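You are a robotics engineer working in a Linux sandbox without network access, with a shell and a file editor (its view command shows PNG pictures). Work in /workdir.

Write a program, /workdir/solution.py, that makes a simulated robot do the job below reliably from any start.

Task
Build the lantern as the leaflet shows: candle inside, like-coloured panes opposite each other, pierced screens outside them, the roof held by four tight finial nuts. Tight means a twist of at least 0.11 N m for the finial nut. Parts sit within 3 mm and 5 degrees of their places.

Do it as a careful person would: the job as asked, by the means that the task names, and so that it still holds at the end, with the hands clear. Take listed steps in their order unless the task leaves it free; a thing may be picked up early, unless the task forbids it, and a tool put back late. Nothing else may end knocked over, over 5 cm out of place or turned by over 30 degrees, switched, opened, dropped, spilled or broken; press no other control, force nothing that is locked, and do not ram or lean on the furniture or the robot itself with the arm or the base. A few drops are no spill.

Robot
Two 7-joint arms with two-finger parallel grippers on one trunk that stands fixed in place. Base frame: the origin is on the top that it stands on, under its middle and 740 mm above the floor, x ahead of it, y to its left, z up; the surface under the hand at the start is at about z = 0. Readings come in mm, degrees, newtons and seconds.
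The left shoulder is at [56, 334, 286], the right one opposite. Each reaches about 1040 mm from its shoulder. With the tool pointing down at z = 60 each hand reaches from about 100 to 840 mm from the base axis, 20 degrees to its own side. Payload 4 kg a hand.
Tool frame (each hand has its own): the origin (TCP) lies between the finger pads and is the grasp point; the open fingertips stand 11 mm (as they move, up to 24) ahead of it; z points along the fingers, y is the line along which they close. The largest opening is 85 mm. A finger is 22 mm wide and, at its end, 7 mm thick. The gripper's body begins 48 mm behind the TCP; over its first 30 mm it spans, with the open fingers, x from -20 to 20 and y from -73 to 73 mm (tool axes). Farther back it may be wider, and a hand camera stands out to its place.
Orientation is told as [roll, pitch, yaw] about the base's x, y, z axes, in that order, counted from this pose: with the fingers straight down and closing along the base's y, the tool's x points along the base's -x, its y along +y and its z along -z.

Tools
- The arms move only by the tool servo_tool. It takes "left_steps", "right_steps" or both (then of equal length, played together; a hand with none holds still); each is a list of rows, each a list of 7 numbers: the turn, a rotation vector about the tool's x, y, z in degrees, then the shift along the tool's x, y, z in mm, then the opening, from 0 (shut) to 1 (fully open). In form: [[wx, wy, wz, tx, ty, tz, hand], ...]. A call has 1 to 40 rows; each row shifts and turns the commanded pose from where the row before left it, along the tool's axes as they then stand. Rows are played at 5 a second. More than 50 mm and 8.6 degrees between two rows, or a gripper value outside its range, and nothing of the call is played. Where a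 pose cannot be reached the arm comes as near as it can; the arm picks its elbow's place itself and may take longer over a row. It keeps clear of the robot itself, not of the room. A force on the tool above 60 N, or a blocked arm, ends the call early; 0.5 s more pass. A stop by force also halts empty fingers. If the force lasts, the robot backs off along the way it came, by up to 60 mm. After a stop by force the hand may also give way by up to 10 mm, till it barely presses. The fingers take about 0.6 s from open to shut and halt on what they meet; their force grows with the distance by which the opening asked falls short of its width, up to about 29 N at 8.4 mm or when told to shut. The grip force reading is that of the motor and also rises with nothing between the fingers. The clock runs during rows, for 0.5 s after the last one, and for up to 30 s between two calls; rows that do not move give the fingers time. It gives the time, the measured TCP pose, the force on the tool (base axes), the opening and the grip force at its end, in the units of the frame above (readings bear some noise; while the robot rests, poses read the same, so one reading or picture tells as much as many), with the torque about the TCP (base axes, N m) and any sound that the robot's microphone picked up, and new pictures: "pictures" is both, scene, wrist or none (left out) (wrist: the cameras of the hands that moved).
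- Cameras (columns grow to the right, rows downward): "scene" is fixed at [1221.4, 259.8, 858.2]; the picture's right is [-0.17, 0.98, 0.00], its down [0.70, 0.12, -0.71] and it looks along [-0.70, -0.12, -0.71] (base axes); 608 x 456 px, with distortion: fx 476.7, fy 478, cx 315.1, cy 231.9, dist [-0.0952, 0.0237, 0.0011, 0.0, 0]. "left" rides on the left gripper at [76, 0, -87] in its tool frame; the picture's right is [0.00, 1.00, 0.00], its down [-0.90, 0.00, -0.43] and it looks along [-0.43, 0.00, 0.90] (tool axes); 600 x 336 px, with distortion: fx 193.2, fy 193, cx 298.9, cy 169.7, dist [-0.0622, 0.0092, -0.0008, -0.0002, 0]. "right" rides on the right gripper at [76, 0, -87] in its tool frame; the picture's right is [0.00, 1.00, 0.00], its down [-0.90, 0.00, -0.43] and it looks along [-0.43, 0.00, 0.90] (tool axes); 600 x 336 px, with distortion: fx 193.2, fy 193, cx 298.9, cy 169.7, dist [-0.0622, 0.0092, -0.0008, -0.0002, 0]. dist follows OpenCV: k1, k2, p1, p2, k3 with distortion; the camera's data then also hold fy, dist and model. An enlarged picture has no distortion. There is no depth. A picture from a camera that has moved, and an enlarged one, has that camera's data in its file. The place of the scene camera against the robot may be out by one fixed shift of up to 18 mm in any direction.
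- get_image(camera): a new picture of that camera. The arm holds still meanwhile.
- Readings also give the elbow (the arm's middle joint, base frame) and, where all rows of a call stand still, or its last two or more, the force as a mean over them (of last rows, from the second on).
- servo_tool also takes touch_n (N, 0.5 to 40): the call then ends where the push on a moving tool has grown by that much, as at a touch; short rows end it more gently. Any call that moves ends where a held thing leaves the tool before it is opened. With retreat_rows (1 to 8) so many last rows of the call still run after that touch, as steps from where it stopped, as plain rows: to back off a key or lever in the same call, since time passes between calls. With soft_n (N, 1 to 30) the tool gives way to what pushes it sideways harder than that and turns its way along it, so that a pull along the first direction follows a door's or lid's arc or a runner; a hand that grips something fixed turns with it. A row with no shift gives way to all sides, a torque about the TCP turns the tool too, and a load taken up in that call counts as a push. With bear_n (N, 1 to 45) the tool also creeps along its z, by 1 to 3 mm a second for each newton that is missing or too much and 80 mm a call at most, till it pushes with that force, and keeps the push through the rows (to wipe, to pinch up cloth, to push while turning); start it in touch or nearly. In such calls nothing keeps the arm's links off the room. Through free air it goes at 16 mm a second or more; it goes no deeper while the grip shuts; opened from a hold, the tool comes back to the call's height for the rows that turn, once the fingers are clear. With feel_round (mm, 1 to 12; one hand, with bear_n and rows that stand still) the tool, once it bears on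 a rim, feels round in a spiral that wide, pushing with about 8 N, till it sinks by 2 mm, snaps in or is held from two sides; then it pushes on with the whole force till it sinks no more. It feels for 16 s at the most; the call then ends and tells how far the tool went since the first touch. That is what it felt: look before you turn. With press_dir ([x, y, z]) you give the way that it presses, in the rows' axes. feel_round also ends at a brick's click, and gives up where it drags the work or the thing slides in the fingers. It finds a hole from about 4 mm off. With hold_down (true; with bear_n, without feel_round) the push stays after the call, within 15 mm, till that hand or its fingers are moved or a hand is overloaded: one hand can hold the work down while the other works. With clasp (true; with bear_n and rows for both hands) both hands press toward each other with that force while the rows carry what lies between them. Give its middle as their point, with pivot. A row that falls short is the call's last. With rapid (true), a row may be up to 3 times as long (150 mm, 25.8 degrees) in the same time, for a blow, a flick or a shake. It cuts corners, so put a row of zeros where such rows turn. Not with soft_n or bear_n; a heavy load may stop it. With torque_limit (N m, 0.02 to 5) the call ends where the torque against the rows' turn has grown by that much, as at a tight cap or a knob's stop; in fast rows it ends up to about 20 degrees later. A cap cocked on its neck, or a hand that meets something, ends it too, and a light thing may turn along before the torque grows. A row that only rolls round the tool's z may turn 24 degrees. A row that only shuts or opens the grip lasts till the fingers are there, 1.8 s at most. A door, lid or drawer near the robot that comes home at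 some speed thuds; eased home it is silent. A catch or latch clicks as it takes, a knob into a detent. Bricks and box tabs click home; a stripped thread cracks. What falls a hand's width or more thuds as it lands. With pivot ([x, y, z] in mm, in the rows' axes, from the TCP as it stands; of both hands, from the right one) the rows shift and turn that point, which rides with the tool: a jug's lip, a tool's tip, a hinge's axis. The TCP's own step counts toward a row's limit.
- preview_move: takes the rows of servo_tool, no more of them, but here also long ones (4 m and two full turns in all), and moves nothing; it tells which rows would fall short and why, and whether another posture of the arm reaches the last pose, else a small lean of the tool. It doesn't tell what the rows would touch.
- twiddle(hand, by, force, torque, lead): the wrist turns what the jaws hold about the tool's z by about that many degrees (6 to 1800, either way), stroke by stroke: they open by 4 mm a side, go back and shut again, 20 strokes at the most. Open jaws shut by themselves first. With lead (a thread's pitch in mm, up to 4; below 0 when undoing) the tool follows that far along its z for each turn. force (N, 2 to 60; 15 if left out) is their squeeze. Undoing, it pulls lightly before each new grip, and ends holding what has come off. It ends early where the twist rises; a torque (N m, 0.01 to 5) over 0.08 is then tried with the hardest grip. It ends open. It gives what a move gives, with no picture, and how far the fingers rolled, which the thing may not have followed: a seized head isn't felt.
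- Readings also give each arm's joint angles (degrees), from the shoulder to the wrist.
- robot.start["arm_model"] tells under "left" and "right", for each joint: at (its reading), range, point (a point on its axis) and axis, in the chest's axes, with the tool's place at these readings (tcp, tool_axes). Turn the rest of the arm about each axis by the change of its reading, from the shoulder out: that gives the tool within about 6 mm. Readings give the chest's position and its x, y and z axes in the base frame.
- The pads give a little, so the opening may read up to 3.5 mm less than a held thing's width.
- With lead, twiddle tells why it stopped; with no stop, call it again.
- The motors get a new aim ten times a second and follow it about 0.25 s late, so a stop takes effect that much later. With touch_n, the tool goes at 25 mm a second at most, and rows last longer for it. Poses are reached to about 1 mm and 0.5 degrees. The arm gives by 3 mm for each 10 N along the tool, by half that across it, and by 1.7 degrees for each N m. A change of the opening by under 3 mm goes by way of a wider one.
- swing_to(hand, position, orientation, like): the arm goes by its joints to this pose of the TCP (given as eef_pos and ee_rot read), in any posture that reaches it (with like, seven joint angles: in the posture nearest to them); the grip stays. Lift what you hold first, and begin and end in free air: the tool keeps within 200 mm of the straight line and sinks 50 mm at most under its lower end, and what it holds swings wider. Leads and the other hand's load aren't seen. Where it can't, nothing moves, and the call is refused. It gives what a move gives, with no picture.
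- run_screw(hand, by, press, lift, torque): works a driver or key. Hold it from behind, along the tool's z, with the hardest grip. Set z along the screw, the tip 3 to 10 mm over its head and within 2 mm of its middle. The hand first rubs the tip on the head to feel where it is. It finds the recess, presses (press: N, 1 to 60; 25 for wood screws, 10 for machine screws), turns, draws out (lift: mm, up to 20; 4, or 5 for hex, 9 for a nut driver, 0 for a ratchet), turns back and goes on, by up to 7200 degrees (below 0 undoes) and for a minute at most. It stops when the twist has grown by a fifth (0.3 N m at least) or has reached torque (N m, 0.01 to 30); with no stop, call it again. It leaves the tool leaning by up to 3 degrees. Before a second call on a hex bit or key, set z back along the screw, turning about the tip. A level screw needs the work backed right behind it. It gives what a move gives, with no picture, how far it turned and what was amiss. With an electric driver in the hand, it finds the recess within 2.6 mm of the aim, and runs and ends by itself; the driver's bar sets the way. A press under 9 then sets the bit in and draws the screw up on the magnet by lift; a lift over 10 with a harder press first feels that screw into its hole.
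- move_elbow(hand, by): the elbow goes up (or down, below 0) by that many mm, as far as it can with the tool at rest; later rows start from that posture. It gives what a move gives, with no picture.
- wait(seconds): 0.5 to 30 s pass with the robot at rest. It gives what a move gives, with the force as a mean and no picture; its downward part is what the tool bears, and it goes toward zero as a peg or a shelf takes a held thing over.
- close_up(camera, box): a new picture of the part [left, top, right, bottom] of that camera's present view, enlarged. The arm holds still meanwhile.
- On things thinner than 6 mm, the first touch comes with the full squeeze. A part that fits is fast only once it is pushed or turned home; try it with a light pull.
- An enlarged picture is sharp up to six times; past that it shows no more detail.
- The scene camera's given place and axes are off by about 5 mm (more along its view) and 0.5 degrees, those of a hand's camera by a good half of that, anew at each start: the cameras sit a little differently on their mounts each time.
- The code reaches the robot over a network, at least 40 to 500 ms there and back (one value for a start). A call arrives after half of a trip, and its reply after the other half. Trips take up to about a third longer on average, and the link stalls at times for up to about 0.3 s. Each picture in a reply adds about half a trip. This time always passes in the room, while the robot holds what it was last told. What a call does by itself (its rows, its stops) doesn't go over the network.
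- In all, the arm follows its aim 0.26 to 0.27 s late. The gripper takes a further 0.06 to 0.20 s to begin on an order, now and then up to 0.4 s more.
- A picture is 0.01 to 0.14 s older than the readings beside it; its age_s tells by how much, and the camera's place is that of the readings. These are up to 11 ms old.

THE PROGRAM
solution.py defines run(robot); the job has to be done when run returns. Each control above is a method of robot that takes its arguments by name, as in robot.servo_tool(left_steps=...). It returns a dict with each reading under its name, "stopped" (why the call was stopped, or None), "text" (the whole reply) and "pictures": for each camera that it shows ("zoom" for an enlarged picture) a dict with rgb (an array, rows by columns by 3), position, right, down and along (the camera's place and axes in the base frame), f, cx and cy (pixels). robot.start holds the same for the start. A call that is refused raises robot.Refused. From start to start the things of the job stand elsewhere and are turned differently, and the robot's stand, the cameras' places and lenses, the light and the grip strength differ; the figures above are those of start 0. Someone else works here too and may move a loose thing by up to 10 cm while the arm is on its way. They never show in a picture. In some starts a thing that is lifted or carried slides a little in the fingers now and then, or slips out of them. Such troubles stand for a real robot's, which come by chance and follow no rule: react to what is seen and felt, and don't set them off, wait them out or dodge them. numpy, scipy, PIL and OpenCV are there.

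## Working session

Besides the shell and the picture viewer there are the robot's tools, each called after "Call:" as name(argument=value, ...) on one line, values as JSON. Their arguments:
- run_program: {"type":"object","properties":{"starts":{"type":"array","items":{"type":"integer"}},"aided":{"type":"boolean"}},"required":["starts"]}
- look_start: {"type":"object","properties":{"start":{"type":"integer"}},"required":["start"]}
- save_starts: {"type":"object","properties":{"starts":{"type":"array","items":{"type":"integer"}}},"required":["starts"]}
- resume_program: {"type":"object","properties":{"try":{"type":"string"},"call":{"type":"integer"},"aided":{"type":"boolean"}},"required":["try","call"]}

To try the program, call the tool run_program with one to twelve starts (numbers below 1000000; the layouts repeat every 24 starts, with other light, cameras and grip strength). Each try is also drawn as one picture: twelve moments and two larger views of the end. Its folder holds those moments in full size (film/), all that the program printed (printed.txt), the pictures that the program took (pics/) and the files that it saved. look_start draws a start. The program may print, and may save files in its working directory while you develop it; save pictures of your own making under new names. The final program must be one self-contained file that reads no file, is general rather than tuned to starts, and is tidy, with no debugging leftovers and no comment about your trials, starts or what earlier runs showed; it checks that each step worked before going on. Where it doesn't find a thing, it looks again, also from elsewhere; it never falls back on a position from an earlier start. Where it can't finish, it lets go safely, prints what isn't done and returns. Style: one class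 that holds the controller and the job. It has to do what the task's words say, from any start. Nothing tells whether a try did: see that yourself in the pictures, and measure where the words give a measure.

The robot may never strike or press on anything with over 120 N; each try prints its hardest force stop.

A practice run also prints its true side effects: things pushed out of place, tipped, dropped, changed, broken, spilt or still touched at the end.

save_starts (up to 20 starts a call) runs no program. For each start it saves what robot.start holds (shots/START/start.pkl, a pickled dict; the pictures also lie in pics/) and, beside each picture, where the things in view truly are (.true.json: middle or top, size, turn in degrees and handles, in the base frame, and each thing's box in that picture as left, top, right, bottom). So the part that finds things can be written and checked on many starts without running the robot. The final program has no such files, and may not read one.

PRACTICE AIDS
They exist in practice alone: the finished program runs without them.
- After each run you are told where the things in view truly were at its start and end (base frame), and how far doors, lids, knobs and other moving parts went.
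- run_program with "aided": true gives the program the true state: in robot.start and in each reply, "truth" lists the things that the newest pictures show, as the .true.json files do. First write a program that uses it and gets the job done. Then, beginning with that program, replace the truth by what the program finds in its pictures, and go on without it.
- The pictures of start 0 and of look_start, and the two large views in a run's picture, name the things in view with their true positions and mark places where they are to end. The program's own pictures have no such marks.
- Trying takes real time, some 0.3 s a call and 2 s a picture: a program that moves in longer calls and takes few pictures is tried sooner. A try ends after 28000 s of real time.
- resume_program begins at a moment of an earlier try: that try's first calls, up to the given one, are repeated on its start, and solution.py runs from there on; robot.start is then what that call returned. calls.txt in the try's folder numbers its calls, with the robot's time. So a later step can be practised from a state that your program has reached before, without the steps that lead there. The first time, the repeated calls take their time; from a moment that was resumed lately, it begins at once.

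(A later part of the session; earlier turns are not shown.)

```bash
cd /workdir && cat mk.py; diff -r src src_v10 -x __pycache__; cat src/a_head.py src/a2_parts.py src/b_motion.py
```

```text
import sys
P=['a_head','a2_parts','b_motion','c_vision','d_find','e_handle','e2_fallen','f_job']+([] if 'final' in sys.argv else ['trace']+sys.argv[1:])
s=''.join(open(f'/workdir/src/{p}.py').read()+('\n' if p=='a2_parts' else '') for p in P)
compile(s,'solution.py','exec'); open('/workdir/solution.py','w').write(s); print(len(s.split('\n')),'lines')
diff -r -x __pycache__ src/d_find.py src_v10/d_find.py
158,159c158
<         """Looks at the load between the fingers, notes how it sits now and gives how far it has slid.
<         A candle that no slide accounts for may have swivelled about the pads."""
---
>         """Looks at the load between the fingers, notes how it sits now and gives how far it has slid."""
167,177c166,172
<         slides = [expected], -UP * np.arange(-3, 0.45 * PARTS[kind].size[2], 0.7)[:, None]
<         swivels = ([tool @ pitch(angle) @ inv(thing.hold) for angle in span(52, 4)],
<                    lattice(span(16, 2), (0,), span(16, 2)) @ tool[:3, :3].T)
<         guesses, enough = ((slides, swivels), 0.48) if kind == "candle" else ((slides,), 0.3)
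<         for poses, shifts in guesses:
<             where = self.search([view], kind, poses, shifts, step)
<             where = self.fit([view], kind, where, free, reaches, spin(bearing(tool[:3, 1]) - 90)[:3, :3])
<             if self.match(view, kind, where) >= enough:
<                 self.seize(hand, thing, where)
<                 return norm(place_of(where - expected))
<         return 0
---
>         drops = -UP * np.arange(-3, 0.45 * PARTS[kind].size[2], 0.7)[:, None]
>         where = self.search([view], kind, [expected], drops, step)
>         where = self.fit([view], kind, where, free, reaches, spin(bearing(tool[:3, 1]) - 90)[:3, :3])
>         if self.match(view, kind, where) < 0.3:
>             return 0
>         self.seize(hand, thing, where)
>         return norm(place_of(where - expected))
diff -r -x __pycache__ src/f_job.py src_v10/f_job.py
43,45c43,44
<         """Picks up the lying candle with the left hand, and takes it over by its top with the right.
<         If it swivels in the fingers on the way, it is held out anew."""
<         holds = [(self.grasp(24, lean, depth), abs(abs(lean) - 90) / 30 + depth / 10)
---
>         """Picks up the lying candle with the left hand, and takes it over by its top with the right."""
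>         holds = [(self.grasp(20, lean, depth), abs(abs(lean) - 90) / 30 + depth / 10)
47a47,50
>         meeting = pose((430, 20, 290), (45, 0, 0)) @ spin(90)
>         meeting = min((meeting @ spin(angle) for angle in (0, 180)), key=lambda where: (where @ candle.hold)[2, 2])
>         self.travel("left", meeting @ candle.hold)
>         hold = min((spin(angle) @ self.grasp(56) for angle in (0, 180)), key=lambda hold: (meeting @ hold)[2, 0])
49,56c52,53
<         for _ in range(3):
<             meeting = pose((430, 20, 290), (0.42 * (180 - tilt_of(candle.hold)), 0, 0)) @ spin(90)
<             meeting = min((meeting @ spin(angle) for angle in (0, 180)), key=lambda where: (where @ candle.hold)[2, 2])
<             hold = min((spin(angle) @ self.grasp(58) for angle in (0, 180)), key=lambda hold: (meeting @ hold)[2, 0])
<             self.travel("left", meeting @ candle.hold)
<             self.travel("right", meeting @ hold @ shift(z=-APPROACH - 20))
<             if self.regard("left") < 5:
<                 break
---
>         self.travel("right", meeting @ hold @ shift(z=-APPROACH - 20))
>         self.regard("left")
Only in src: x_candle.py
"""Builds the pierced lantern: candle, panes, screens, roof and four finial nuts.

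Lengths are in mm and angles in degrees. A pose is a 4 x 4 matrix in the base
frame; the origin of a part is the middle of its foot, with z along its height.
"""
from contextlib import suppress
from functools import partial
from itertools import islice, product
from types import SimpleNamespace

import cv2
import numpy as np
from numpy.linalg import inv, norm
from scipy.ndimage import binary_dilation, binary_erosion, label
from scipy.optimize import least_squares
from scipy.spatial import cKDTree
from scipy.spatial.transform import Rotation


def pose(place=(0, 0, 0), turn=(0, 0, 0)):
    """The pose at a place, turned by a rotation vector."""
    result = np.eye(4)
    result[:3, :3] = cv2.Rodrigues(np.radians(np.array(turn, float)))[0]
    result[:3, 3] = place
    return result


def shift(x=0, y=0, z=0):
    return pose((x, y, z))


def spin(angle):
    return pose(turn=(0, 0, angle))


def pitch(angle):
    return pose(turn=(0, angle, 0))


def swing(centre, turn):
    """The motion that turns things about a point."""
    return pose(centre, turn) @ pose(-np.array(centre, float))


def place_of(where):
    return where[:3, 3].copy()


def turn_of(where):
    return Rotation.from_matrix(where[:3, :3]).as_rotvec(degrees=True)


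def between(start, goal, pace):
    """Poses that lead straight to a goal, by no more than so many mm and 8 degrees a step."""
    step, turn = place_of(inv(start) @ goal), turn_of(inv(start) @ goal)
    count = int(max(norm(step) / pace, norm(turn) / 8.1)) + 1
    return [start @ pose(step * part, turn * part) for part in np.arange(1, count + 1) / count]


def carry(where, points):
    return np.asarray(points, float) @ where[:3, :3].T + where[:3, 3]


def unit(vector):
    return vector / np.maximum(norm(vector, axis=-1, keepdims=True), 1e-9)


def bearing(vector):
    return np.degrees(np.arctan2(vector[1], vector[0]))


def heading(angle):
    return np.array([np.cos(np.radians(angle)), np.sin(np.radians(angle)), 0])


def wrap(angle, period=360):
    return (angle + period / 2) % period - period / 2


def tilt_of(where):
    """The angle between a pose's z axis and the vertical."""
    return np.degrees(np.arccos(np.clip(where[2, 2], -1, 1)))


# The robot.
UP = np.array([0.0, 0.0, 1.0])
HANG = pitch(180)
SIDE, OTHER = {"left": 1, "right": -1}, {"left": "right", "right": "left"}
UPPER_ARM, FOREARM, WRIST, REACH = 420.8, 314.3, 309.5, 715
FULL_OPENING, FINGERTIP, APPROACH, SLIDE = 85, 23.5, 60, 25
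MOUNT = shift(76, 0, -87) @ pitch(-25.5) @ spin(90)


def finger_reach(opening):
    """How far the fingertips stand ahead of the TCP."""
    return FINGERTIP - 12.5 * (opening / FULL_OPENING) ** 2


def lattice(*axes):
    return np.stack(np.meshgrid(*axes, indexing="ij"), -1).reshape(-1, len(axes)).astype(float)


def span(reach, step):
    """Even steps from -reach to reach."""
    return np.linspace(-reach, reach, 2 * round(reach / step) + 1)


def oblong(x, y, z):
    return np.array([(x, y, z), (-x, y, z), (-x, -y, z), (x, -y, z)], float)


def circle(radius, z, count=24):
    return np.array([radius * heading(360 * i / count) + z * UP for i in range(count)])


def dashes(corners, step):
    """Cuts a closed polygon into short pieces, each given by its two ends."""
    ring = np.concatenate([corners, corners[:1]])
    lengths = np.r_[0, np.cumsum(norm(np.diff(ring, axis=0), axis=1))]
    marks = np.arange(step / 2, lengths[-1], step)[:, None] + (-0.2, 0.2)
    return np.stack([np.interp(marks, lengths, column) for column in ring.T], -1)


def block(x, y, low, high):
    """Points that fill an upright box."""
    return lattice(span(x, 6), span(y, min(y, 6)), span((high - low) / 2, min(6, high - low) / 2) + (low + high) / 2)


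def turned(*rings):
    """Points on a round body, from rings that are each given by a radius and a height."""
    return np.concatenate([circle(*ring) for ring in rings])


def describe(size, bulk, signs, edges=(), bodies=(), colour=None, tilts=(), period=10, level=8):
    """A kind of part. bulk fills it. signs tell it in a survey: lists of a colour, points at one
    height and a weight. The cameras fit the edges of its upward faces and the outlines of convex
    bodies. It can rest at these tilts, looks the same after a turn by its period, and is sought at its level."""
    return SimpleNamespace(size=np.array(size, float), bulk=np.concatenate(bulk), signs=signs,
                           edges=np.concatenate([np.zeros((0, 2, 3)), *edges]), bodies=bodies,
                           colour=colour, tilts=tilts, period=period, level=level)


def describe_sheet(colour, thickness, end):
    """A pane or a screen. Its corners are cut off; end is the edge of the cut that shows best."""
    signs = [(colour, lattice(span(38, 19), (0,), (height,)), 0.5) for height in (50, 120)]
    signs += [(colour, lattice(span(30, 30), (-20, 20), (120,)), -0.5),
              (colour, lattice((-54, 54), (0,), (120,)), -0.5)]
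    sides = lattice(span(40, 4), (-thickness / 2, thickness / 2), (SHEET_HEIGHT,))
    ends = lattice((-end, end), span(0.5, 0.2), (SHEET_HEIGHT + 42 - end,))
    edges = [sides[:, None] + ((-0.2, 0, 0), (0.2, 0, 0)), ends[:, None] + ((0, -0.2, 0), (0, 0.2, 0))]
    bulk = block(45, thickness / 2, 0, SHEET_HEIGHT)
    return describe((90, thickness, SHEET_HEIGHT), [bulk], [signs], edges, period=180)


# The parts.
FLOOR, POST_TOP, THREAD_TOP, STUD_TOP, SHEET_HEIGHT, PLATE, BOARD = 18, 146, 154.5, 160, 124, 3, 8
POSTS = oblong(54, 54, 0)
TORQUE = 0.2  # N m: well over what counts as tight, and under what makes the fingers slip.
SQUARE = [("brass", dashes(oblong(reach, reach, 15), 30)[:, 0], weight) for reach, weight in ((60, 1), (80, -1))]
PARTS = {
    "frame": describe(
        (140, 140, STUD_TOP), [block(70, 70, 0, FLOOR), *[block(8, 8, 0, 156) + post for post in POSTS]],
        [SQUARE + [("brass", POSTS + 138 * UP, 1)]],
        [dashes(oblong(70, 70, FLOOR), 14), dashes(circle(28.2, 27), 10), dashes(circle(25, 27), 10),
         *[dashes(oblong(8.1, 8.1, POST_TOP) + post, 2.7) for post in POSTS]], period=90, level=0),
    "roof": describe(
        (138, 138, 80), [block(69, 69, 0, PLATE), block(32, 32, 0, 40), block(11, 11, 40, 78)],
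        [SQUARE + [("brass", POSTS + 138 * UP, -0.3)]],
        [dashes(oblong(69, 69, PLATE), 6), *[dashes(circle(3.7, PLATE) + post, 2) for post in POSTS]], period=90),
    "candle": describe(
        (44, 44, 86), [block(20, 20, 0, 65), block(3, 3, 65, 86)],
        [[("white", circle(12, 70, 6), 1), ("white", circle(45, 70, 12), -1)],
         [("white", circle(14, 34, 6), 1), ("white", circle(55, 34, 12), -1)]],
        bodies=[turned((21.5, 0), (22.2, 1.5), (22.2, 64.5), (21.7, 65.5)),
                turned((1.3, 62.5), (3.2, 66), (3.7, 70), (2.6, 78), (0.3, 86))], tilts=(0, 90)),
    "nut": describe(
        (22, 22, 30), [block(10, 10, 0, 28)],
        [[("brass", circle(4, 17, 4), 1), ("brass", circle(25, 17, 12), -1)]],
        bodies=[turned((8.5, 0), (11, 5.7), (11, 18), (0.7, 30))], colour="yellow", tilts=(0, 88, 126)),
    "orange pane": describe_sheet("orange", 3, 45),
    "purple pane": describe_sheet("purple", 3, 45),
    "screen": describe_sheet("brass", 2, 42),
}
PARTS["lantern"] = describe(
    (140, 140, 226), [block(70, 70, 0, 149), PARTS["roof"].bulk + POST_TOP * UP,
                      *[block(10, 10, 149, 178) + post for post in POSTS]],
    [[(colour, points + 134 * UP, weight) for colour, points, weight in SQUARE]],
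    [dashes(oblong(69, 69, POST_TOP + PLATE)[::-1], 4)], colour="brass", period=90, level=0)
PARTS["stud"] = describe(
    (6, 6, 11), [block(2, 2, 0, 11)], [], colour="steel",
    bodies=[turned((2, 0), (2.7, 6), (2.7, 10.5), (1.9, 12.4), (0.2, 13.2))])
PARTS["toppled"] = describe(
    (90, 3, SHEET_HEIGHT), [PARTS["screen"].bulk], [],
    bodies=[np.concatenate([oblong(x, 1.2, z) for x, z in ((42, 0), (45, 3), (45, 121), (42, 124))])])
ROWS = (-78, -26, 26, 78)
SLOTS = lattice((65, -65), ROWS, (0,))
PARTS["rack"] = describe(
    (220, 160, SHEET_HEIGHT), [block(130, 110, -1, 0), *[block(51, 8.5, 0, 22) + slot for slot in SLOTS]],
    [[("glass", lattice((30, 65, 100), ROWS, (100,)), 1),
      ("glass", lattice((30, 65, 100), span(104, 52), (100,)), -0.5),
      ("glass", lattice((10, 120), ROWS, (100,)), -0.3),
      ("brass", lattice((-30, -65, -100), ROWS, (100,)), 0.5)]],
    [PARTS["orange pane" if slot[0] > 0 else "screen"].edges + slot for slot in SLOTS], period=360)
KIT = {"rack": 1, "frame": 1, "roof": 1, "candle": 1, "nut": 4}
UPSET = shift(z=SHEET_HEIGHT) @ pitch(180)
SHEETS = {"orange pane": "orange", "purple pane": "purple", "screen": "brass"}

# For each part: its width between the pads, and the opening with which the fingers go round it.
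GRIPS = {"orange pane": (3, 26), "purple pane": (3, 26), "screen": (2, 26),
         "roof": (26, 50), "candle": (44, 70), "nut": (21.5, 35)}

# For each part in a hand: the height and the radius of what shows, and the ways in which it can slide.
IN_HAND = {"roof": (0, 80, [0, 1, 2, 5]), "candle": (40, 55, [0, 2, 4]), "nut": (15, 28, [2])}
MOUNT_FREEDOMS = [6, 7, 8, 9, 10, 11]

# Where a camera looks at a part from: the wrist's twist, the way out and aside, and the height.
NEAR = [(0, -40, -110, 385), (0, -40, 110, 385)]
STATIONS = {"frame": [(-100, 60, 0, 300), *NEAR, (0, 95, 0, 295), (100, 25, 0, 335)],
            "rack": [(0, 0, -70, 420), (0, 50, 0, 420), (0, 0, 70, 420)],
            "lantern": [(0, 0, -60, 420), (0, 0, 60, 420)],
            "toppled": [(twist, 110, aside, 400) for twist in (-90, 90) for aside in (-80, 80)],
            "nut": [(0, 0, -110, 385), (0, 0, 110, 385)],
            **{kind: [(0, 0, 0, 295)] for kind in SHEETS}}

# The cells of the table that a survey covers.
CELL = 4
TABLE = lattice(np.arange(40, 1000, CELL), np.arange(-400, 680, CELL), (0,)).reshape(240, 270, 3)
FAN = [(356, 12), (548, 12), (716, 12), (716, -14), (716, -40), (548, -40), (548, -14), (356, -14), (356, -40)]

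# Points that fill the trunk, and balls (x, y, z, radius) that fill a hand, in its tool's axes.
TRUNK = block(6, 6, 0, 600)
HAND = np.array([(0, side * y, z, 16) for side in (-1, 1) for y, z in ((45, -42), (58, -56), (55, -72), (25, -62))]
                + [(82, 0, -92, 24), (-40, 0, -88, 22), (50, -22, -145, 36), (50, 22, -145, 36), (0, 0, -95, 38)]
                + [(0, 0, -z, 48) for z in range(140, 360, 40)], float)


def jaws(opening):
    """Balls that fill the fingers and the room between them."""
    return np.concatenate([lattice((-6, 6), span(opening / 2 + 3.5, 6), (17, 6, -6), (5,)),
                           *[lattice((0,), span(opening / 2 + out, radius), (z,), (radius,))
                             for out, z, radius in ((10, -18, 11), (17, -30, 13), (17, -46, 16))]])

class LanternBuilder:
    def __init__(self, robot):
        self.robot = robot
        self.troubles = (RuntimeError, ValueError, cv2.error, robot.Refused)
        self.reading = dict(robot.start)
        self.aim = {hand: self.tool(hand) for hand in SIDE}
        self.trust = {hand: 1 for hand in SIDE}
        self.opening = {hand: FULL_OPENING for hand in SIDE}
        self.mount = {hand: MOUNT for hand in SIDE}
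        self.lens = {hand: robot.start["pictures"][hand] for hand in SIDE}
        self.shoulder = {
            hand: np.add(robot.start["chest position"],
                         robot.start["arm_model"][hand]["point"][0] * (1 - UP))
            for hand in SIDE}
        self.ceiling = 330
        self.load = {hand: None for hand in SIDE}
        self.calibrated = set()
        self.things, self.leaflet, self.clearing, self.frame = [], np.zeros((0, 3)), None, None
        self.misses = []

    # ---- Moving the arms ----

    def tool(self, hand):
        """The measured pose of a tool."""
        turn = Rotation.from_euler("xyz", self.reading[hand + "_ee_rot"], degrees=True)
        return pose(self.reading[hand + "_eef_pos"], turn.as_rotvec(degrees=True)) @ HANG

    def width(self, hand):
        return self.reading[hand + "_opening"]

    def push(self, hand):
        """The upward force on a tool."""
        return self.reading[hand + "_force"][2]

    def note(self, hand, reply, weight=None):
        """Takes in a reply. Rows count from the commanded pose, which no reading
        tells: it is tracked by a weighted mean of the readings, begun anew after
        a call that moves the tool by itself."""
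        self.reading.update(reply)
        error = inv(self.aim[hand]) @ self.tool(hand)
        if weight is None or "out of reach" in reply["text"] or norm(place_of(error)) > 12:
            self.trust[hand], weight = 0, 0.3
        if weight:
            self.trust[hand] = 0.85 * self.trust[hand] + weight
            gain = weight / self.trust[hand]
            self.aim[hand] = self.aim[hand] @ pose(place_of(error) * gain, turn_of(error) * gain)
        return reply

    def play(self, hand, path, rest=1, **options):
        """Moves a tool through poses; tells whether it got to the end unstopped."""
        path = list(path)
        path += [path[-1] if path else self.aim[hand]] * rest
        for first in range(0, len(path), 40):
            poses = [self.aim[hand], *path[first:first + 40]]
            steps = [inv(a) @ b for a, b in zip(poses, poses[1:])]
            rows = [[*turn_of(step).tolist(), *place_of(step).tolist(),
                     float(self.opening[hand] / FULL_OPENING)] for step in steps]
            reply = self.robot.servo_tool(**{hand + "_steps": rows}, **options)
            self.reading.update(reply)
            pace = max(norm(row[3:6]) for row in rows)
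            self.aim[hand] = poses[-1]
            if reply["stopped"]:
                line = unit(place_of(poses[-1]) - place_of(poses[0]))
                short = (place_of(self.tool(hand)) - place_of(poses[-1])) @ line
                self.aim[hand] = pose(line * short) @ poses[-1]
                self.note(hand, reply, 0 if "touch_n" in options else None)
            else:
                weight = 0 if pace < 0.1 else 1 if "touch_n" in options else 1 / (1 + (pace / 15) ** 2)
                self.note(hand, reply, None if "bear_n" in options else weight)
            self.check_load(hand)
            if reply["stopped"]:
                return False
        return True

    def check_load(self, hand):
        thing = self.load[hand]
        if thing and self.width(hand) < 0.45 * GRIPS[thing.kind][0]:
            self.load[hand] = None
            raise RuntimeError(f"the {thing.kind} slipped out of the fingers")

    def move(self, hand, goal, pace=30, **options):
        """Moves a tool straight to a pose, by so many mm a row."""
        return self.play(hand, between(self.aim[hand], goal, pace), **options)

    def rise(self, hand, by, **options):
        return self.move(hand, shift(z=by) @ self.aim[hand], **options)

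    def grip(self, hand, opening):
        """Opens or shuts the fingers, and gives the width that they come to."""
        self.opening[hand] = opening
        self.play(hand, [], rest=3)
        return self.width(hand)

    def limbs(self, hand, where):
        """The elbow and the wrist at a tool pose, in the usual elbow-up posture."""
        shoulder = self.shoulder[hand]
        wrist = carry(where, (0, 0, -WRIST))
        length, line = norm(wrist - shoulder), unit(wrist - shoulder)
        along = min(UPPER_ARM, (UPPER_ARM ** 2 - FOREARM ** 2 + length ** 2) / (2 * length))
        out = SIDE[hand] * unit(np.cross(UP, line))
        up = unit(unit(UP - line[2] * line) + 0.35 * out)
        return shoulder + along * line + np.sqrt(UPPER_ARM ** 2 - along ** 2) * up, wrist

    def twist(self, hand, where):
        """The turn of the last joint at a tool pose."""
        elbow, wrist = self.limbs(hand, where)
        return bearing((wrist - elbow) @ where[:3, :3])

    def slack(self, hand, where):
        """How much reach is left at a tool pose, in the arm's length and in the wrist's bend."""
        elbow, wrist = self.limbs(hand, where)
        return min(REACH - norm(wrist - self.shoulder[hand]), 25 + 70 * unit(wrist - elbow) @ where[:3, 2])

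    def within_reach(self, hand, where, pivot):
        """Leans a tool pose outwards about a point, as far as its reach calls for."""
        axis = unit(np.cross(pivot - self.shoulder[hand], UP))
        for _ in range(120):
            if self.slack(hand, where) >= 0:
                break
            where = swing(pivot, axis / 2) @ where
        return where

    def travel(self, hand, goal):
        """Goes up till the hand and its load clear everything, then across and down to a pose.
        An elbow that will come low is first raised as far as it goes."""
        start, thing, hang = self.aim[hand], self.load[hand], FINGERTIP
        if norm(place_of(goal - start)[:2]) < 15 and norm(turn_of(inv(start) @ goal)) < 8:
            hang = -np.inf
        elif thing:
            bulk = carry(inv(thing.hold), PARTS[thing.kind].bulk)
            hang = SLIDE + max(-(bulk @ where[2, :3]).min() for where in (start, goal))
        begin, end = place_of(start), place_of(goal)
        joint = -SIDE[hand] * self.reading[hand + "_joint angles"][6]
        first = joint + wrap(self.twist(hand, start) - joint)
        last = self.twist(hand, goal)
        over = [np.r_[place[:2], max(place[2], self.ceiling + hang)] for place in (begin, end)]
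        stations = [(*begin, 0), (*over[0], 0), (*over[1], 1), (*end, 1)]
        path = [start]
        for a, b in zip(stations, stations[1:]):
            previous, leg = path[-1], len(path)
            for *place, part in np.linspace(a, b, 121)[1:]:
                axis = unit((1 - part) * start[:3, 2] + part * goal[:3, 2])
                bend = np.degrees(np.arccos(np.clip(axis @ start[:3, 2], -1, 1)))
                where = pose(place, unit(np.cross(start[:3, 2], axis)) * bend) @ pose(-begin) @ start
                where = self.within_reach(hand, where, np.array(place))
                where = where @ spin(self.twist(hand, where) - first - part * (last - first))
                step = inv(path[-1]) @ where
                if norm(place_of(step)) > 45 or np.trace(step) < 2 + 2 * np.cos(np.radians(8)):
                    path += between(path[-1], previous, 46)
                previous = where
            if norm(previous - path[-1]) > 0.01:
                path += between(path[-1], previous, 46)
        if self.limbs(hand, goal)[0][2] < 500:
            self.follow(hand, path[:leg])
            self.note(hand, self.robot.move_elbow(hand=hand, by=200))
            path = path[leg - 1:]
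        self.follow(hand, path)

    def follow(self, hand, path):
        """Moves a tool along a free path, from its first pose to its last."""
        if not self.play(hand, path[1:], rest=2):
            raise RuntimeError(f"the {hand} arm was stopped on its way")
        if norm(place_of(self.tool(hand) - path[-1])) > 12:
            raise RuntimeError(f"the {hand} arm could not get to {place_of(path[-1]).round()}")

    def park(self, hand):
        """Takes an arm up, out of the other one's way, and into its usual posture.
        One that is stuck at a joint's end high in the air swings there by its joints."""
        place = self.shoulder[hand] + ((380, 70, 90) if hand == "left" else (280, -40, 90))
        usual, stuck = [0, 0, 0, 95, 0, 85, 0], False
        try:
            self.travel(hand, pose(place) @ spin(180) @ HANG)
        except self.troubles:
            stuck = "out of reach" in self.reading["text"] and self.tool(hand)[2, 3] > self.ceiling + 100
            if not stuck:
                raise
        if stuck or np.abs(np.subtract(self.reading[hand + "_joint angles"], usual)).max() > 50:
            for _ in range(3):
                with suppress(self.robot.Refused):
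                    self.note(hand, self.robot.swing_to(
                        hand=hand, position=place.tolist(), orientation=[0, 0, 180], like=usual))
                    return
        if stuck:
            raise RuntimeError(f"the {hand} arm is stuck")

    # ---- Taking pictures ----

    def snap(self, hand, centre, size):
        """An enlarged picture of a ball of that radius, as a hand's camera sees it now."""
        lens, tool = self.lens[hand], self.tool(hand)
        ball = np.add(centre, size * unit(np.array(list(product((-1, 0, 1), repeat=3)), float)))
        seen = carry(inv(tool @ self.mount[hand]), ball)
        flat = np.clip(seen[:, :2] / np.maximum(seen[:, 2:], 1), -1.7, 1.7)
        square = (flat ** 2).sum(1, keepdims=True)
        flat *= 1 + square * (lens["dist"][0] + square * lens["dist"][1])
        pixels = flat * lens["f"] + (lens["cx"], lens["cy"])
        limit = np.array(lens["rgb"].shape[1::-1])
        half = np.minimum(np.ptp(pixels, axis=0) / 2, limit / 2)
        half = limit * max(*(half / limit), 1 / 12)
        middle = np.clip((pixels.min(0) + pixels.max(0)) / 2, half, limit - half)
        box = np.r_[middle - half, middle + half].round().astype(int).tolist()
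        picture = self.robot.close_up(camera=hand, box=box)["pictures"]["zoom"]
        return SimpleNamespace(hand=hand, tool=tool, width=self.width(hand), rgb=np.asarray(picture["rgb"]),
                               load=self.load[hand] and SimpleNamespace(**vars(self.load[hand])),
                               focus=picture["f"], middle=np.array([picture["cx"], picture["cy"]]))

    def view_from(self, hand, eye, twist=0):
        """Takes a hand's camera to a place, or as near as the arm likes, to look down from there."""
        out = (eye - self.shoulder[hand]) * (1 - UP)
        eye = eye + unit(out) * (np.clip(norm(out), 0.6 * eye[2], 820) - norm(out))
        where = pose(eye) @ spin(bearing(out) + 180 + twist) @ HANG @ pose(-place_of(MOUNT))
        self.opening[hand] = 0 if self.load[hand] else FULL_OPENING
        self.travel(hand, self.within_reach(hand, where, eye))
```

```bash
cd /workdir && cat src/e_handle.py src/f_job.py
```

```text
    # ---- Taking and putting things ----

    @staticmethod
    def grasp(height, lean=0, depth=0):
        """A tool pose in a part's axes: the pads meet the part's axis at a height, so far past the TCP."""
        return shift(z=height) @ pitch(lean) @ HANG @ shift(z=-depth)

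    def obstacles(self, but):
        points = [carry(thing.pose, PARTS[thing.kind].bulk) for thing in self.things if thing is not but]
        return cKDTree(np.concatenate([*points, self.leaflet, TRUNK]))

    def strain(self, hand, where, obstacles, opening=None):
        """How near a tool pose and the way to it come to the arm's limits and to other things."""
        elbow, wrist = self.limbs(hand, where)
        forearm, outward = unit(wrist - elbow), unit((wrist - self.shoulder[hand]) * (1 - UP))
        margins = [(160 - abs(self.twist(hand, where))) / 105, (norm(wrist - self.shoulder[hand]) - 225) / 35,
                   ((forearm - forearm @ where[:3, 2] * where[:3, 2]) @ outward - 0.15) / 0.25,
                   ((carry(where, HAND[:, :3])[:, 2] - HAND[:, 3]).min() - BOARD) / 15,
                   (norm((wrist - self.shoulder[OTHER[hand]])[:2]) - 220) / 20]
        if min(margins) > 0:
            margins.append(min(self.slack(hand, where), self.slack(hand, where @ shift(z=-APPROACH)) + 5) / 20)
        if min(margins) > 0:
            balls = np.array([*HAND, *jaws(opening)]) if opening else HAND
            centres = carry(where, balls[:, :3] - UP * np.array([0, 0.5, 1])[:, None, None] * APPROACH)
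            links = np.linspace((self.shoulder[hand], elbow), (elbow, wrist), 8)[1:]
            for points, radii in ((centres, balls[:, 3]), (links, (72, 45))):
                margins.append((obstacles.query(points, distance_upper_bound=90)[0] - radii).min() / 15)
        return sum(max(1 - margin, 0) ** 2 for margin in margins) if min(margins) > 0 else np.inf

    def missed(self, tool):
        """How often the fingers have missed a thing when they came this way."""
        return sum(norm(place_of(miss - tool)) < 20 and norm(turn_of(inv(miss) @ tool)) < 35 for miss in self.misses)

    def effort(self, hand, kind, where, hold, obstacles, opening=None):
        """The strain of holding a resting thing, and how near the fingertips come to what it rests on."""
        tool = where @ hold
        if abs(tool[2, 1]) > 0.36 or tool[2, 2] > -0.4:
            return np.inf
        strain = self.strain(hand, tool, obstacles, opening) + (2.5 * tool[2, 1]) ** 2
        if strain == np.inf:
            return strain
        tips = [oblong(11, width / 2 + 7, finger_reach(width)) for width in GRIPS[kind]]
        gap = carry(tool, tips)[..., 2].min() - self.underside(kind, where)
        return strain + max(1 - gap / 4, 0) ** 2 + 3 * self.missed(tool) if gap > 0.8 else np.inf

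    def choose(self, hand, thing, holds, targets=()):
        """Of some holds, each with a cost, the easiest by which to take a thing and to put it at
        a target. Gives the thing's like pose that it counts from, the hold and the target, or None."""
        kind, obstacles = thing.kind, self.obstacles(thing)
        sources = [thing.pose @ spin(angle) for angle in range(0, 360, PARTS[kind].period)]
        best, way = np.inf, None
        for hold, cost in sorted(holds, key=lambda option: option[1]):
            if cost >= best:
                break
            takes = [self.effort(hand, kind, source, hold, obstacles, GRIPS[kind][1]) for source in sources]
            cost += min(takes)
            if cost < best:
                puts = [self.effort(hand, kind, target, hold, obstacles) + min(tilt_of(target), 20) / 20
                        for target in targets] or [0]
                if cost + min(puts) < best:
                    best = cost + min(puts)
                    way = sources[np.argmin(takes)], hold, (targets or [None])[np.argmin(puts)]
        return way

    def close_in(self, hand, kind, goal):
        """Goes the last way to a grasp and shuts the fingers, or else backs away with open ones."""
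        width, opening = GRIPS[kind]
        self.move(hand, goal @ shift(z=8 - APPROACH), pace=8)
        if not self.move(hand, goal, pace=4, touch_n=5):
            self.move(hand, self.aim[hand] @ shift(z=-1.5))
        if norm(place_of(self.tool(hand) - goal)) > 10 or abs(self.grip(hand, 0) - width) > 1.2 + width / 15:
            self.misses.append(goal)
            self.grip(hand, opening)
            self.move(hand, goal @ shift(z=-APPROACH), pace=10)
            raise RuntimeError(f"the fingers missed the {kind}")

    def take(self, hand, thing, way):
        """Picks a thing up in a chosen way."""
        if way is None:
            raise RuntimeError(f"the {thing.kind} can't be taken where it is")
        thing.pose, hold, _ = way
        self.opening[hand] = GRIPS[thing.kind][1]
        self.travel(hand, thing.pose @ hold @ shift(z=-APPROACH))
        if not self.confirm(hand, thing):
            raise RuntimeError(f"the {thing.kind} has been moved")
        self.close_in(hand, thing.kind, thing.pose @ hold)
        if thing.kind in IN_HAND:
            thing.views = []
            self.confirm(hand, thing, 2)
        self.seize(hand, thing, thing.pose)
        self.rise(hand, 20, pace=8)
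        if self.regard(hand) > 8:
            self.lower(hand, thing.pose)
            self.release(hand, thing.pose)
            raise RuntimeError(f"the {thing.kind} slid in the fingers")

    def seize(self, hand, thing, where):
        """Notes a thing as held at a pose, but centred and squared between the pads."""
        held = inv(self.tool(hand)) @ where
        axis = held[:3, 2] * (1, 0, 1)
        held = swing(carry(held, UP * place_of(inv(held))[2]),
                     np.degrees(np.cross(held[:3, 2], unit(axis)))) @ held
        if thing.kind in SHEETS:
            held = held @ spin(wrap(bearing(inv(held)[:, 0]), 180))
        thing.hold = inv(shift(y=-held[1, 3]) @ held)
        self.load[hand] = thing

    def gap(self, hand, seat):
        """How far the load is above a seat."""
        return self.tool(hand)[2, 3] - (seat @ self.load[hand].hold)[2, 3]

    def lower(self, hand, seat, near=14, force=5):
        """Lowers the load onto a seat till it touches, slowly for the last mm, and gives the gap.
        A load that slips out meanwhile is next looked for on that seat."""
        thing = self.load[hand]
        goal = seat @ thing.hold
        try:
            if self.gap(hand, seat) < near + 2 or self.move(hand, shift(z=near) @ goal, pace=5, touch_n=force):
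                self.move(hand, shift(z=-4) @ goal, pace=1.5, touch_n=force)
        except RuntimeError:
            thing.pose, thing.views = seat, []
            raise
        return self.gap(hand, seat)

    def release(self, hand, seat, opening=None, back=APPROACH):
        """Lets go of the load at a seat and draws the fingers away from it."""
        thing, self.load[hand] = self.load[hand], None
        thing.pose, thing.views = seat, []
        self.grip(hand, opening or GRIPS[thing.kind][1])
        self.move(hand, self.aim[hand] @ shift(z=-back), pace=10)

    def probe(self, hand, goal):
        """Presses the shut fingertips down to a tool pose, and gives how far above it they are held up."""
        self.grip(hand, 0)
        if self.move(hand, shift(z=8) @ goal, pace=5, touch_n=12):
            self.move(hand, shift(z=-5) @ goal, pace=1.5, touch_n=6)
        gap = self.tool(hand)[2, 3] - goal[2, 3]
        self.rise(hand, 30)
        return gap

    def set_down(self, hand, seat):
        """Carries the load to a place on the table and leaves it there."""
        self.travel(hand, shift(z=45) @ seat @ self.load[hand].hold)
        self.regard(hand)
        self.move(hand, shift(z=35) @ seat @ self.load[hand].hold, pace=5, touch_n=5)
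        self.lower(hand, seat)
        self.release(hand, seat)

    def bring(self, hand, seats, height, back=0):
        """Carries the load over the frame, its foot at a height and so far back from the camera, and
        sees where the frame is. Gives the easiest of some seats, which are in the frame's axes."""
        hold = self.load[hand].hold
        for _ in range(3):
            obstacles = self.obstacles(self.load[hand])
            seat = min(seats, key=lambda seat: (self.strain(hand, self.frame.pose @ seat @ hold, obstacles),
                                                abs(self.twist(hand, self.frame.pose @ seat @ hold))))
            goal = shift(z=height - seat[2, 3]) @ self.frame.pose @ seat @ hold
            self.travel(hand, pose(-back * goal[:3, 0]) @ goal)
            if self.confirm_seat(hand, seat):
                return self.frame.pose @ seat
            self.park(hand)
            self.find(OTHER[hand], self.frame)
            self.park(OTHER[hand])
        raise RuntimeError("the frame can't be made out")

    # ---- The job ----

    def every(self, *kinds):
        return [thing for thing in self.things if thing.kind in kinds]

    def first(self, kind):
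        return self.every(kind)[0]

    def strike_off(self, thing):
        self.things = [other for other in self.things if other is not thing]

    def survey(self):
        """Finds the parts roughly, then the frame and the rack exactly."""
        for hand in ("right", "left"):
            self.park(hand)
        self.ceiling, views = 175, []
        for turn in (0, -6, 6):
            views += self.sweep("left", self.fan("left", turn))
            self.things, self.leaflet = [], self.spot_leaflet(views)
            for kind, count in KIT.items():
                self.things += [SimpleNamespace(kind=kind, pose=where, views=[])
                                for where in islice(self.spot(views, kind, self.things), count)]
            if len(self.things) == sum(KIT.values()):
                break
        else:
            raise RuntimeError("some parts were not found")
        self.frame, rack, self.clearing = self.first("frame"), self.first("rack"), place_of(self.first("roof").pose)
        self.find("left", self.frame)
        self.park("left")
        self.find("right", self.frame)
        self.find("right", rack)
        for slot in SLOTS:
            where = rack.pose @ pose(slot)
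            face = carry(where, lattice(span(36, 12), (0,), (70, 100)))[None]
            kind = max(SHEETS, key=lambda kind: self.share(views + rack.views, SHEETS[kind], face).mean())
            self.things.append(SimpleNamespace(kind=kind, pose=where, views=[], home=None))
        if [len(self.every(kind)) for kind in SHEETS] != [2, 2, 4]:
            raise RuntimeError("the panes and screens could not be told apart")
        self.park("right")

    def pass_candle(self, candle):
        """Picks up the lying candle with the left hand, and takes it over by its top with the right.
        If it swivels in the fingers on the way, it is held out anew."""
        holds = [(self.grasp(24, lean, depth), abs(abs(lean) - 90) / 30 + depth / 10)
                 for lean in (*range(-120, -70, 5), *range(75, 125, 5)) for depth in (3, 6, 10)]
        self.take("left", candle, self.choose("left", candle, holds))
        self.opening["right"] = GRIPS["candle"][1]
        for _ in range(3):
            meeting = pose((430, 20, 290), (0.42 * (180 - tilt_of(candle.hold)), 0, 0)) @ spin(90)
            meeting = min((meeting @ spin(angle) for angle in (0, 180)), key=lambda where: (where @ candle.hold)[2, 2])
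            hold = min((spin(angle) @ self.grasp(58) for angle in (0, 180)), key=lambda hold: (meeting @ hold)[2, 0])
            self.travel("left", meeting @ candle.hold)
            self.travel("right", meeting @ hold @ shift(z=-APPROACH - 20))
            if self.regard("left") < 5:
                break
        where = self.tool("left") @ inv(candle.hold)
        where = where @ spin(bearing((inv(where) @ meeting)[:, 0]))
        self.close_in("right", "candle", where @ hold)
        self.seize("right", candle, where)
        places = [place_of(self.frame.pose) * share + self.shoulder["left"] * (1 - UP) * (1 - share)
                  for share in (0.4, 0.5, 0.6)]
        obstacles = self.obstacles(candle)
        aside = min((pose(place) @ spin(angle) for place in places for angle in range(0, 360, 45)),
                    key=lambda seat: self.strain("right", seat @ candle.hold, obstacles, GRIPS["candle"][1]))
        self.release("left", aside, 75)
        self.park("left")

    def set_candle(self):
        candle, hand = self.first("candle"), "left"
        seats = [shift(z=FLOOR) @ spin(angle) for angle in range(0, 360, 90)]
        self.find(hand, candle)
        if tilt_of(candle.pose) > 45:
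            self.pass_candle(candle)
            hand = "right"
        else:
            holds = [(self.grasp(height, lean, 10), abs(lean) / 15 + height / 40)
                     for lean in range(-30, 31, 2) for height in (44, 56)]
            self.take(hand, candle, self.choose(hand, candle, holds, [self.frame.pose @ seat for seat in seats]))
        for _ in range(4):
            seat = self.bring(hand, seats, 180)
            self.regard(hand)
            self.move(hand, shift(z=150) @ seat @ candle.hold, pace=5)
            if abs(self.lower(hand, seat)) < 4.5:
                break
            self.rise(hand, 180 - FLOOR, pace=15)
        else:
            raise RuntimeError("the candle does not go into its ring")
        self.release(hand, seat, 58, 0)
        self.rise(hand, 130, pace=15)
        if not self.confirm(hand, candle) or norm(place_of(candle.pose - seat)) > 4:
            raise RuntimeError("the candle does not stand in its ring")
        self.park(hand)
        self.strike_off(candle)

    def insert(self, hand, slot):
        """Leads the held sheet into a slot and lets go. No finger fits between a
        screen and its pane, so a screen slides down the last part by itself."""
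        sheet = self.load[hand]
        for nudge in ((0, 0), (0, 1.2), (2, 0), (0, -1.2), (-2, 0), (0, 2.5), (0, -2.5)):
            seat = self.bring(hand, [slot, slot @ spin(180)], 195) @ shift(*nudge)
            if self.lower(hand, shift(z=116) @ seat, 40, 7) < 0:
                break
            self.rise(hand, 40, pace=10)
        else:
            raise RuntimeError(f"the {sheet.kind} does not go into its slot")
        goal = shift(z=1) @ seat @ sheet.hold
        if sheet.kind == "screen":
            goal[2, 3] = FLOOR + SHEET_HEIGHT + FINGERTIP + 2
        self.move(hand, goal, pace=5, touch_n=8)
        self.release(hand, seat, 14, 52)

    def fetch_sheet(self, kind):
        """Takes a sheet by its top, and gives the hand that holds it. One that has left the rack before
        may have toppled. If one that hasn't stands elsewhere, the rack has moved with all that is in it."""
        sheet, hand = min(self.every(kind), key=lambda sheet: sheet.home is None), "right"
        self.park("left")
        if sheet.home is not None:
            toppled = self.find_toppled(hand, sheet, 0)
            if not toppled and not self.inspect(hand, sheet):
                toppled = any(self.find_toppled(hand, sheet, aside) for aside in (-120, 120))
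            if toppled:
                return self.pass_sheet(self.pinch_up(sheet))
        seen = SimpleNamespace(**vars(sheet))
        self.find(hand, seen)
        sheet = min(self.every(kind), key=lambda sheet: norm(place_of(sheet.pose - seen.pose)))
        if sheet.home is None and norm(place_of(sheet.pose - seen.pose)) > 4:
            motion = seen.pose @ inv(self.align(kind, sheet.pose, seen.pose))
            for thing in self.every("rack", *SHEETS):
                thing.pose = motion @ thing.pose
        sheet.pose, sheet.home, sheet.views = seen.pose, seen.pose, seen.views
        self.take(hand, sheet, self.choose(hand, sheet, [(self.grasp(105), 0), (self.grasp(112), 0.7)]))
        return hand

    def set_sheet(self, kind, side):
        """Sets a sheet in and presses on its edge, to feel that it is home.
        One that slips out right over its slot may have fallen home as well."""
        hand = self.fetch_sheet(kind)
        sheet, slot = self.load[hand], spin(side) @ shift(0, 57.9 if kind == "screen" else 50.8, FLOOR)
        try:
            self.insert(hand, slot)
        except RuntimeError:
            if self.load[hand] or norm(place_of(self.tool(hand) - self.frame.pose @ slot)[:2]) > 8:
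                raise
        edge = carry(self.frame.pose @ slot, (0, 2.7, SHEET_HEIGHT + FINGERTIP))
        gap = self.probe(hand, pose(edge - place_of(self.aim[hand])) @ self.aim[hand])
        if abs(gap) > 3:
            sheet.pose = shift(z=gap) @ self.frame.pose @ slot
            raise RuntimeError(f"the {kind} does not sit in its slot")
        self.strike_off(sheet)

    def set_roof(self):
        roof, hand = self.first("roof"), "left"
        seats = [shift(z=POST_TOP) @ spin(angle) for angle in range(0, 360, 90)]
        self.park("right")
        self.park("left")
        self.find(hand, roof)
        holds = [(self.grasp(65, lean, 12), abs(lean) / 10) for lean in range(-20, 21, 4)]
        self.take(hand, roof, self.choose(hand, roof, holds, [self.frame.pose @ seat for seat in seats]))
        for _ in range(4):
            seat = self.bring(hand, seats, 190, 45)
            self.regard(hand)
            self.move(hand, shift(z=30) @ seat @ roof.hold, pace=5)
            if abs(self.lower(hand, seat, 30)) < 3.5:
                break
            self.rise(hand, 30, pace=8)
        else:
            raise RuntimeError("the roof does not go over the studs")
        self.release(hand, seat)
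        self.strike_off(roof)
        self.frame.kind, self.ceiling = "lantern", 232

    def restage(self, hand, nut):
        """Moves a nut that lies, or stands awkwardly, to where the roof stood, and tells whether it could.
        If one move can't stand it up, it is laid with its tip away from the arm, from where the next can."""
        holds = [(self.grasp(12, lean, depth), (depth - 12) / 5)
                 for lean in range(-160, 161, 4) for depth in (12, 13.5, 15, 17, 18.5, 20)]
        away = bearing(self.clearing - self.shoulder[hand]) + span(30, 15)
        for tilts, yaws in (((0, 10, 20), range(0, 360, 15)), ((88,), away), ((126,), away)):
            targets = [self.resting("nut", self.clearing, tilt, yaw) @ spin(angle)
                       for tilt, yaw, angle in product(tilts, yaws, (0, 180))]
            way = self.choose(hand, nut, holds, targets)
            if way:
                self.park(OTHER[hand])
                self.take(hand, nut, way)
                self.set_down(hand, way[2])
                self.park(hand)
                return True
        return False

    def fetch_nut(self):
        """Takes the nearest loose nut with the left hand, upright and from straight
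        above. One that neither hand can get at waits till the others are gone."""
        for nut in sorted(self.every("nut"), key=lambda nut: norm(place_of(nut.pose) - self.shoulder["left"])):
            for _ in range(5):
                self.find("left", nut)
                way = self.choose("left", nut, [(self.grasp(24), 0)])
                if way:
                    self.take("left", nut, way)
                    return nut
                if not any(self.restage(hand, nut) for hand in SIDE):
                    break
        raise RuntimeError("no nut can be taken")

    def set_nut(self, post):
        """Starts a nut on a stud, with a wobble if it rests on the stud's end.
        A light pull after the first part of a turn tells that the thread has taken."""
        hand, nut = "left", self.fetch_nut()
        seats = [pose(post + THREAD_TOP * UP) @ spin(angle) for angle in range(0, 360, 15)]
        for _ in range(4):
            seat = self.bring(hand, seats, 200)
            self.regard(hand)
            self.move(hand, shift(z=24) @ seat @ nut.hold, pace=5)
            wobble = 2.2 if self.lower(hand, seat, 24, 4) > 2 else 0
            self.play(hand, [pose(wobble * np.sin(np.pi * part) * heading(1080 * part))
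                             @ self.aim[hand] @ spin(75 * part) for part in np.arange(1, 37) / 36], bear_n=5)
            if not self.rise(hand, 20, pace=1, touch_n=4 + max(self.push(hand), 0)):
                break
        else:
            raise RuntimeError("the nut does not take on its stud")
        self.release(hand, seat, back=25)
        self.strike_off(nut)

    def tighten(self, post):
        """Runs a nut down till it is tight, and feels by its tip that it sits on the roof."""
        hand = "left"
        if norm(place_of(self.tool(hand)) - carry(self.frame.pose, post + STUD_TOP * UP)) > 90:
            self.find(hand, self.frame)
        foot = carry(self.frame.pose, post)
        over = pose(foot) @ spin(bearing(foot - self.shoulder[hand]) + 180) @ HANG
        self.opening[hand] = GRIPS["nut"][1]
        self.travel(hand, shift(z=THREAD_TOP + 60) @ over)
        if not self.move(hand, shift(z=THREAD_TOP + 28) @ over, pace=3, touch_n=5):
            raise RuntimeError("the fingers do not go round the nut")
        for _ in range(5):
            stop = self.note(hand, self.robot.twiddle(hand=hand, by=1800, lead=0.8, torque=TORQUE))["stopped"]
            if stop:
                break
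        self.opening[hand] = GRIPS["nut"][1]
        self.rise(hand, 45, pace=10)
        tip = POST_TOP + PLATE + PARTS["nut"].size[2] + FINGERTIP
        gap = self.probe(hand, shift(z=tip - self.aim[hand][2, 3]) @ self.aim[hand])
        if "rose to the torque" not in str(stop) or abs(gap) > 2.5:
            raise RuntimeError("the nut is not tight on the roof")
        self.park(hand)

    def recover(self):
        """Puts back what the hands hold, or failing that puts it down, and tells whether both got out of the way."""
        parked = 0
        for hand in sorted(SIDE, key=lambda hand: self.load[hand] is not None):
            for attempt in range(5):
                try:
                    if self.load[hand] and attempt == 1:
                        self.park(hand)
                    if self.load[hand] and attempt > 1:
                        self.rise(hand, -self.aim[hand][2, 3], pace=5, touch_n=5)
                        self.release(hand, self.tool(hand) @ inv(self.load[hand].hold))
                    elif self.load[hand]:
                        self.set_down(hand, self.load[hand].pose)
                    self.park(hand)
                    parked += 1
                    break
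                except self.troubles as trouble:
                    print(trouble)
        return parked == len(SIDE)

    def steps(self):
        yield "finding the parts", self.survey
        yield "the candle", self.set_candle
        for kind, sides in (("orange pane", (0, 180)), ("purple pane", (90, 270)), ("screen", (0, 90, 180, 270))):
            for number, side in enumerate(sides, 1):
                yield f"{kind} {number}", partial(self.set_sheet, kind, side)
        yield "the roof", self.set_roof
        for number, post in enumerate(POSTS[[0, 2, 1, 3]], 1):
            yield f"nut {number}", partial(self.set_nut, post)
            yield f"tightening nut {number}", partial(self.tighten, post)

    def attempt(self, name, step):
        """Does a step, beginning anew after a trouble; tells whether it got done."""
        for _ in range(8):
            try:
                step()
                return True
            except self.troubles as trouble:
                print(f"{name}: {trouble}")
                if not self.recover():
                    break
        return False

    def build(self):
        steps = list(self.steps())
        for done, (name, step) in enumerate(steps):
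            if not self.attempt(name, step):
                print("Not done:", ", ".join(name for name, _ in steps[done:]))
                return
        print("The lantern is built.")


def run(robot):
    LanternBuilder(robot).build()
```

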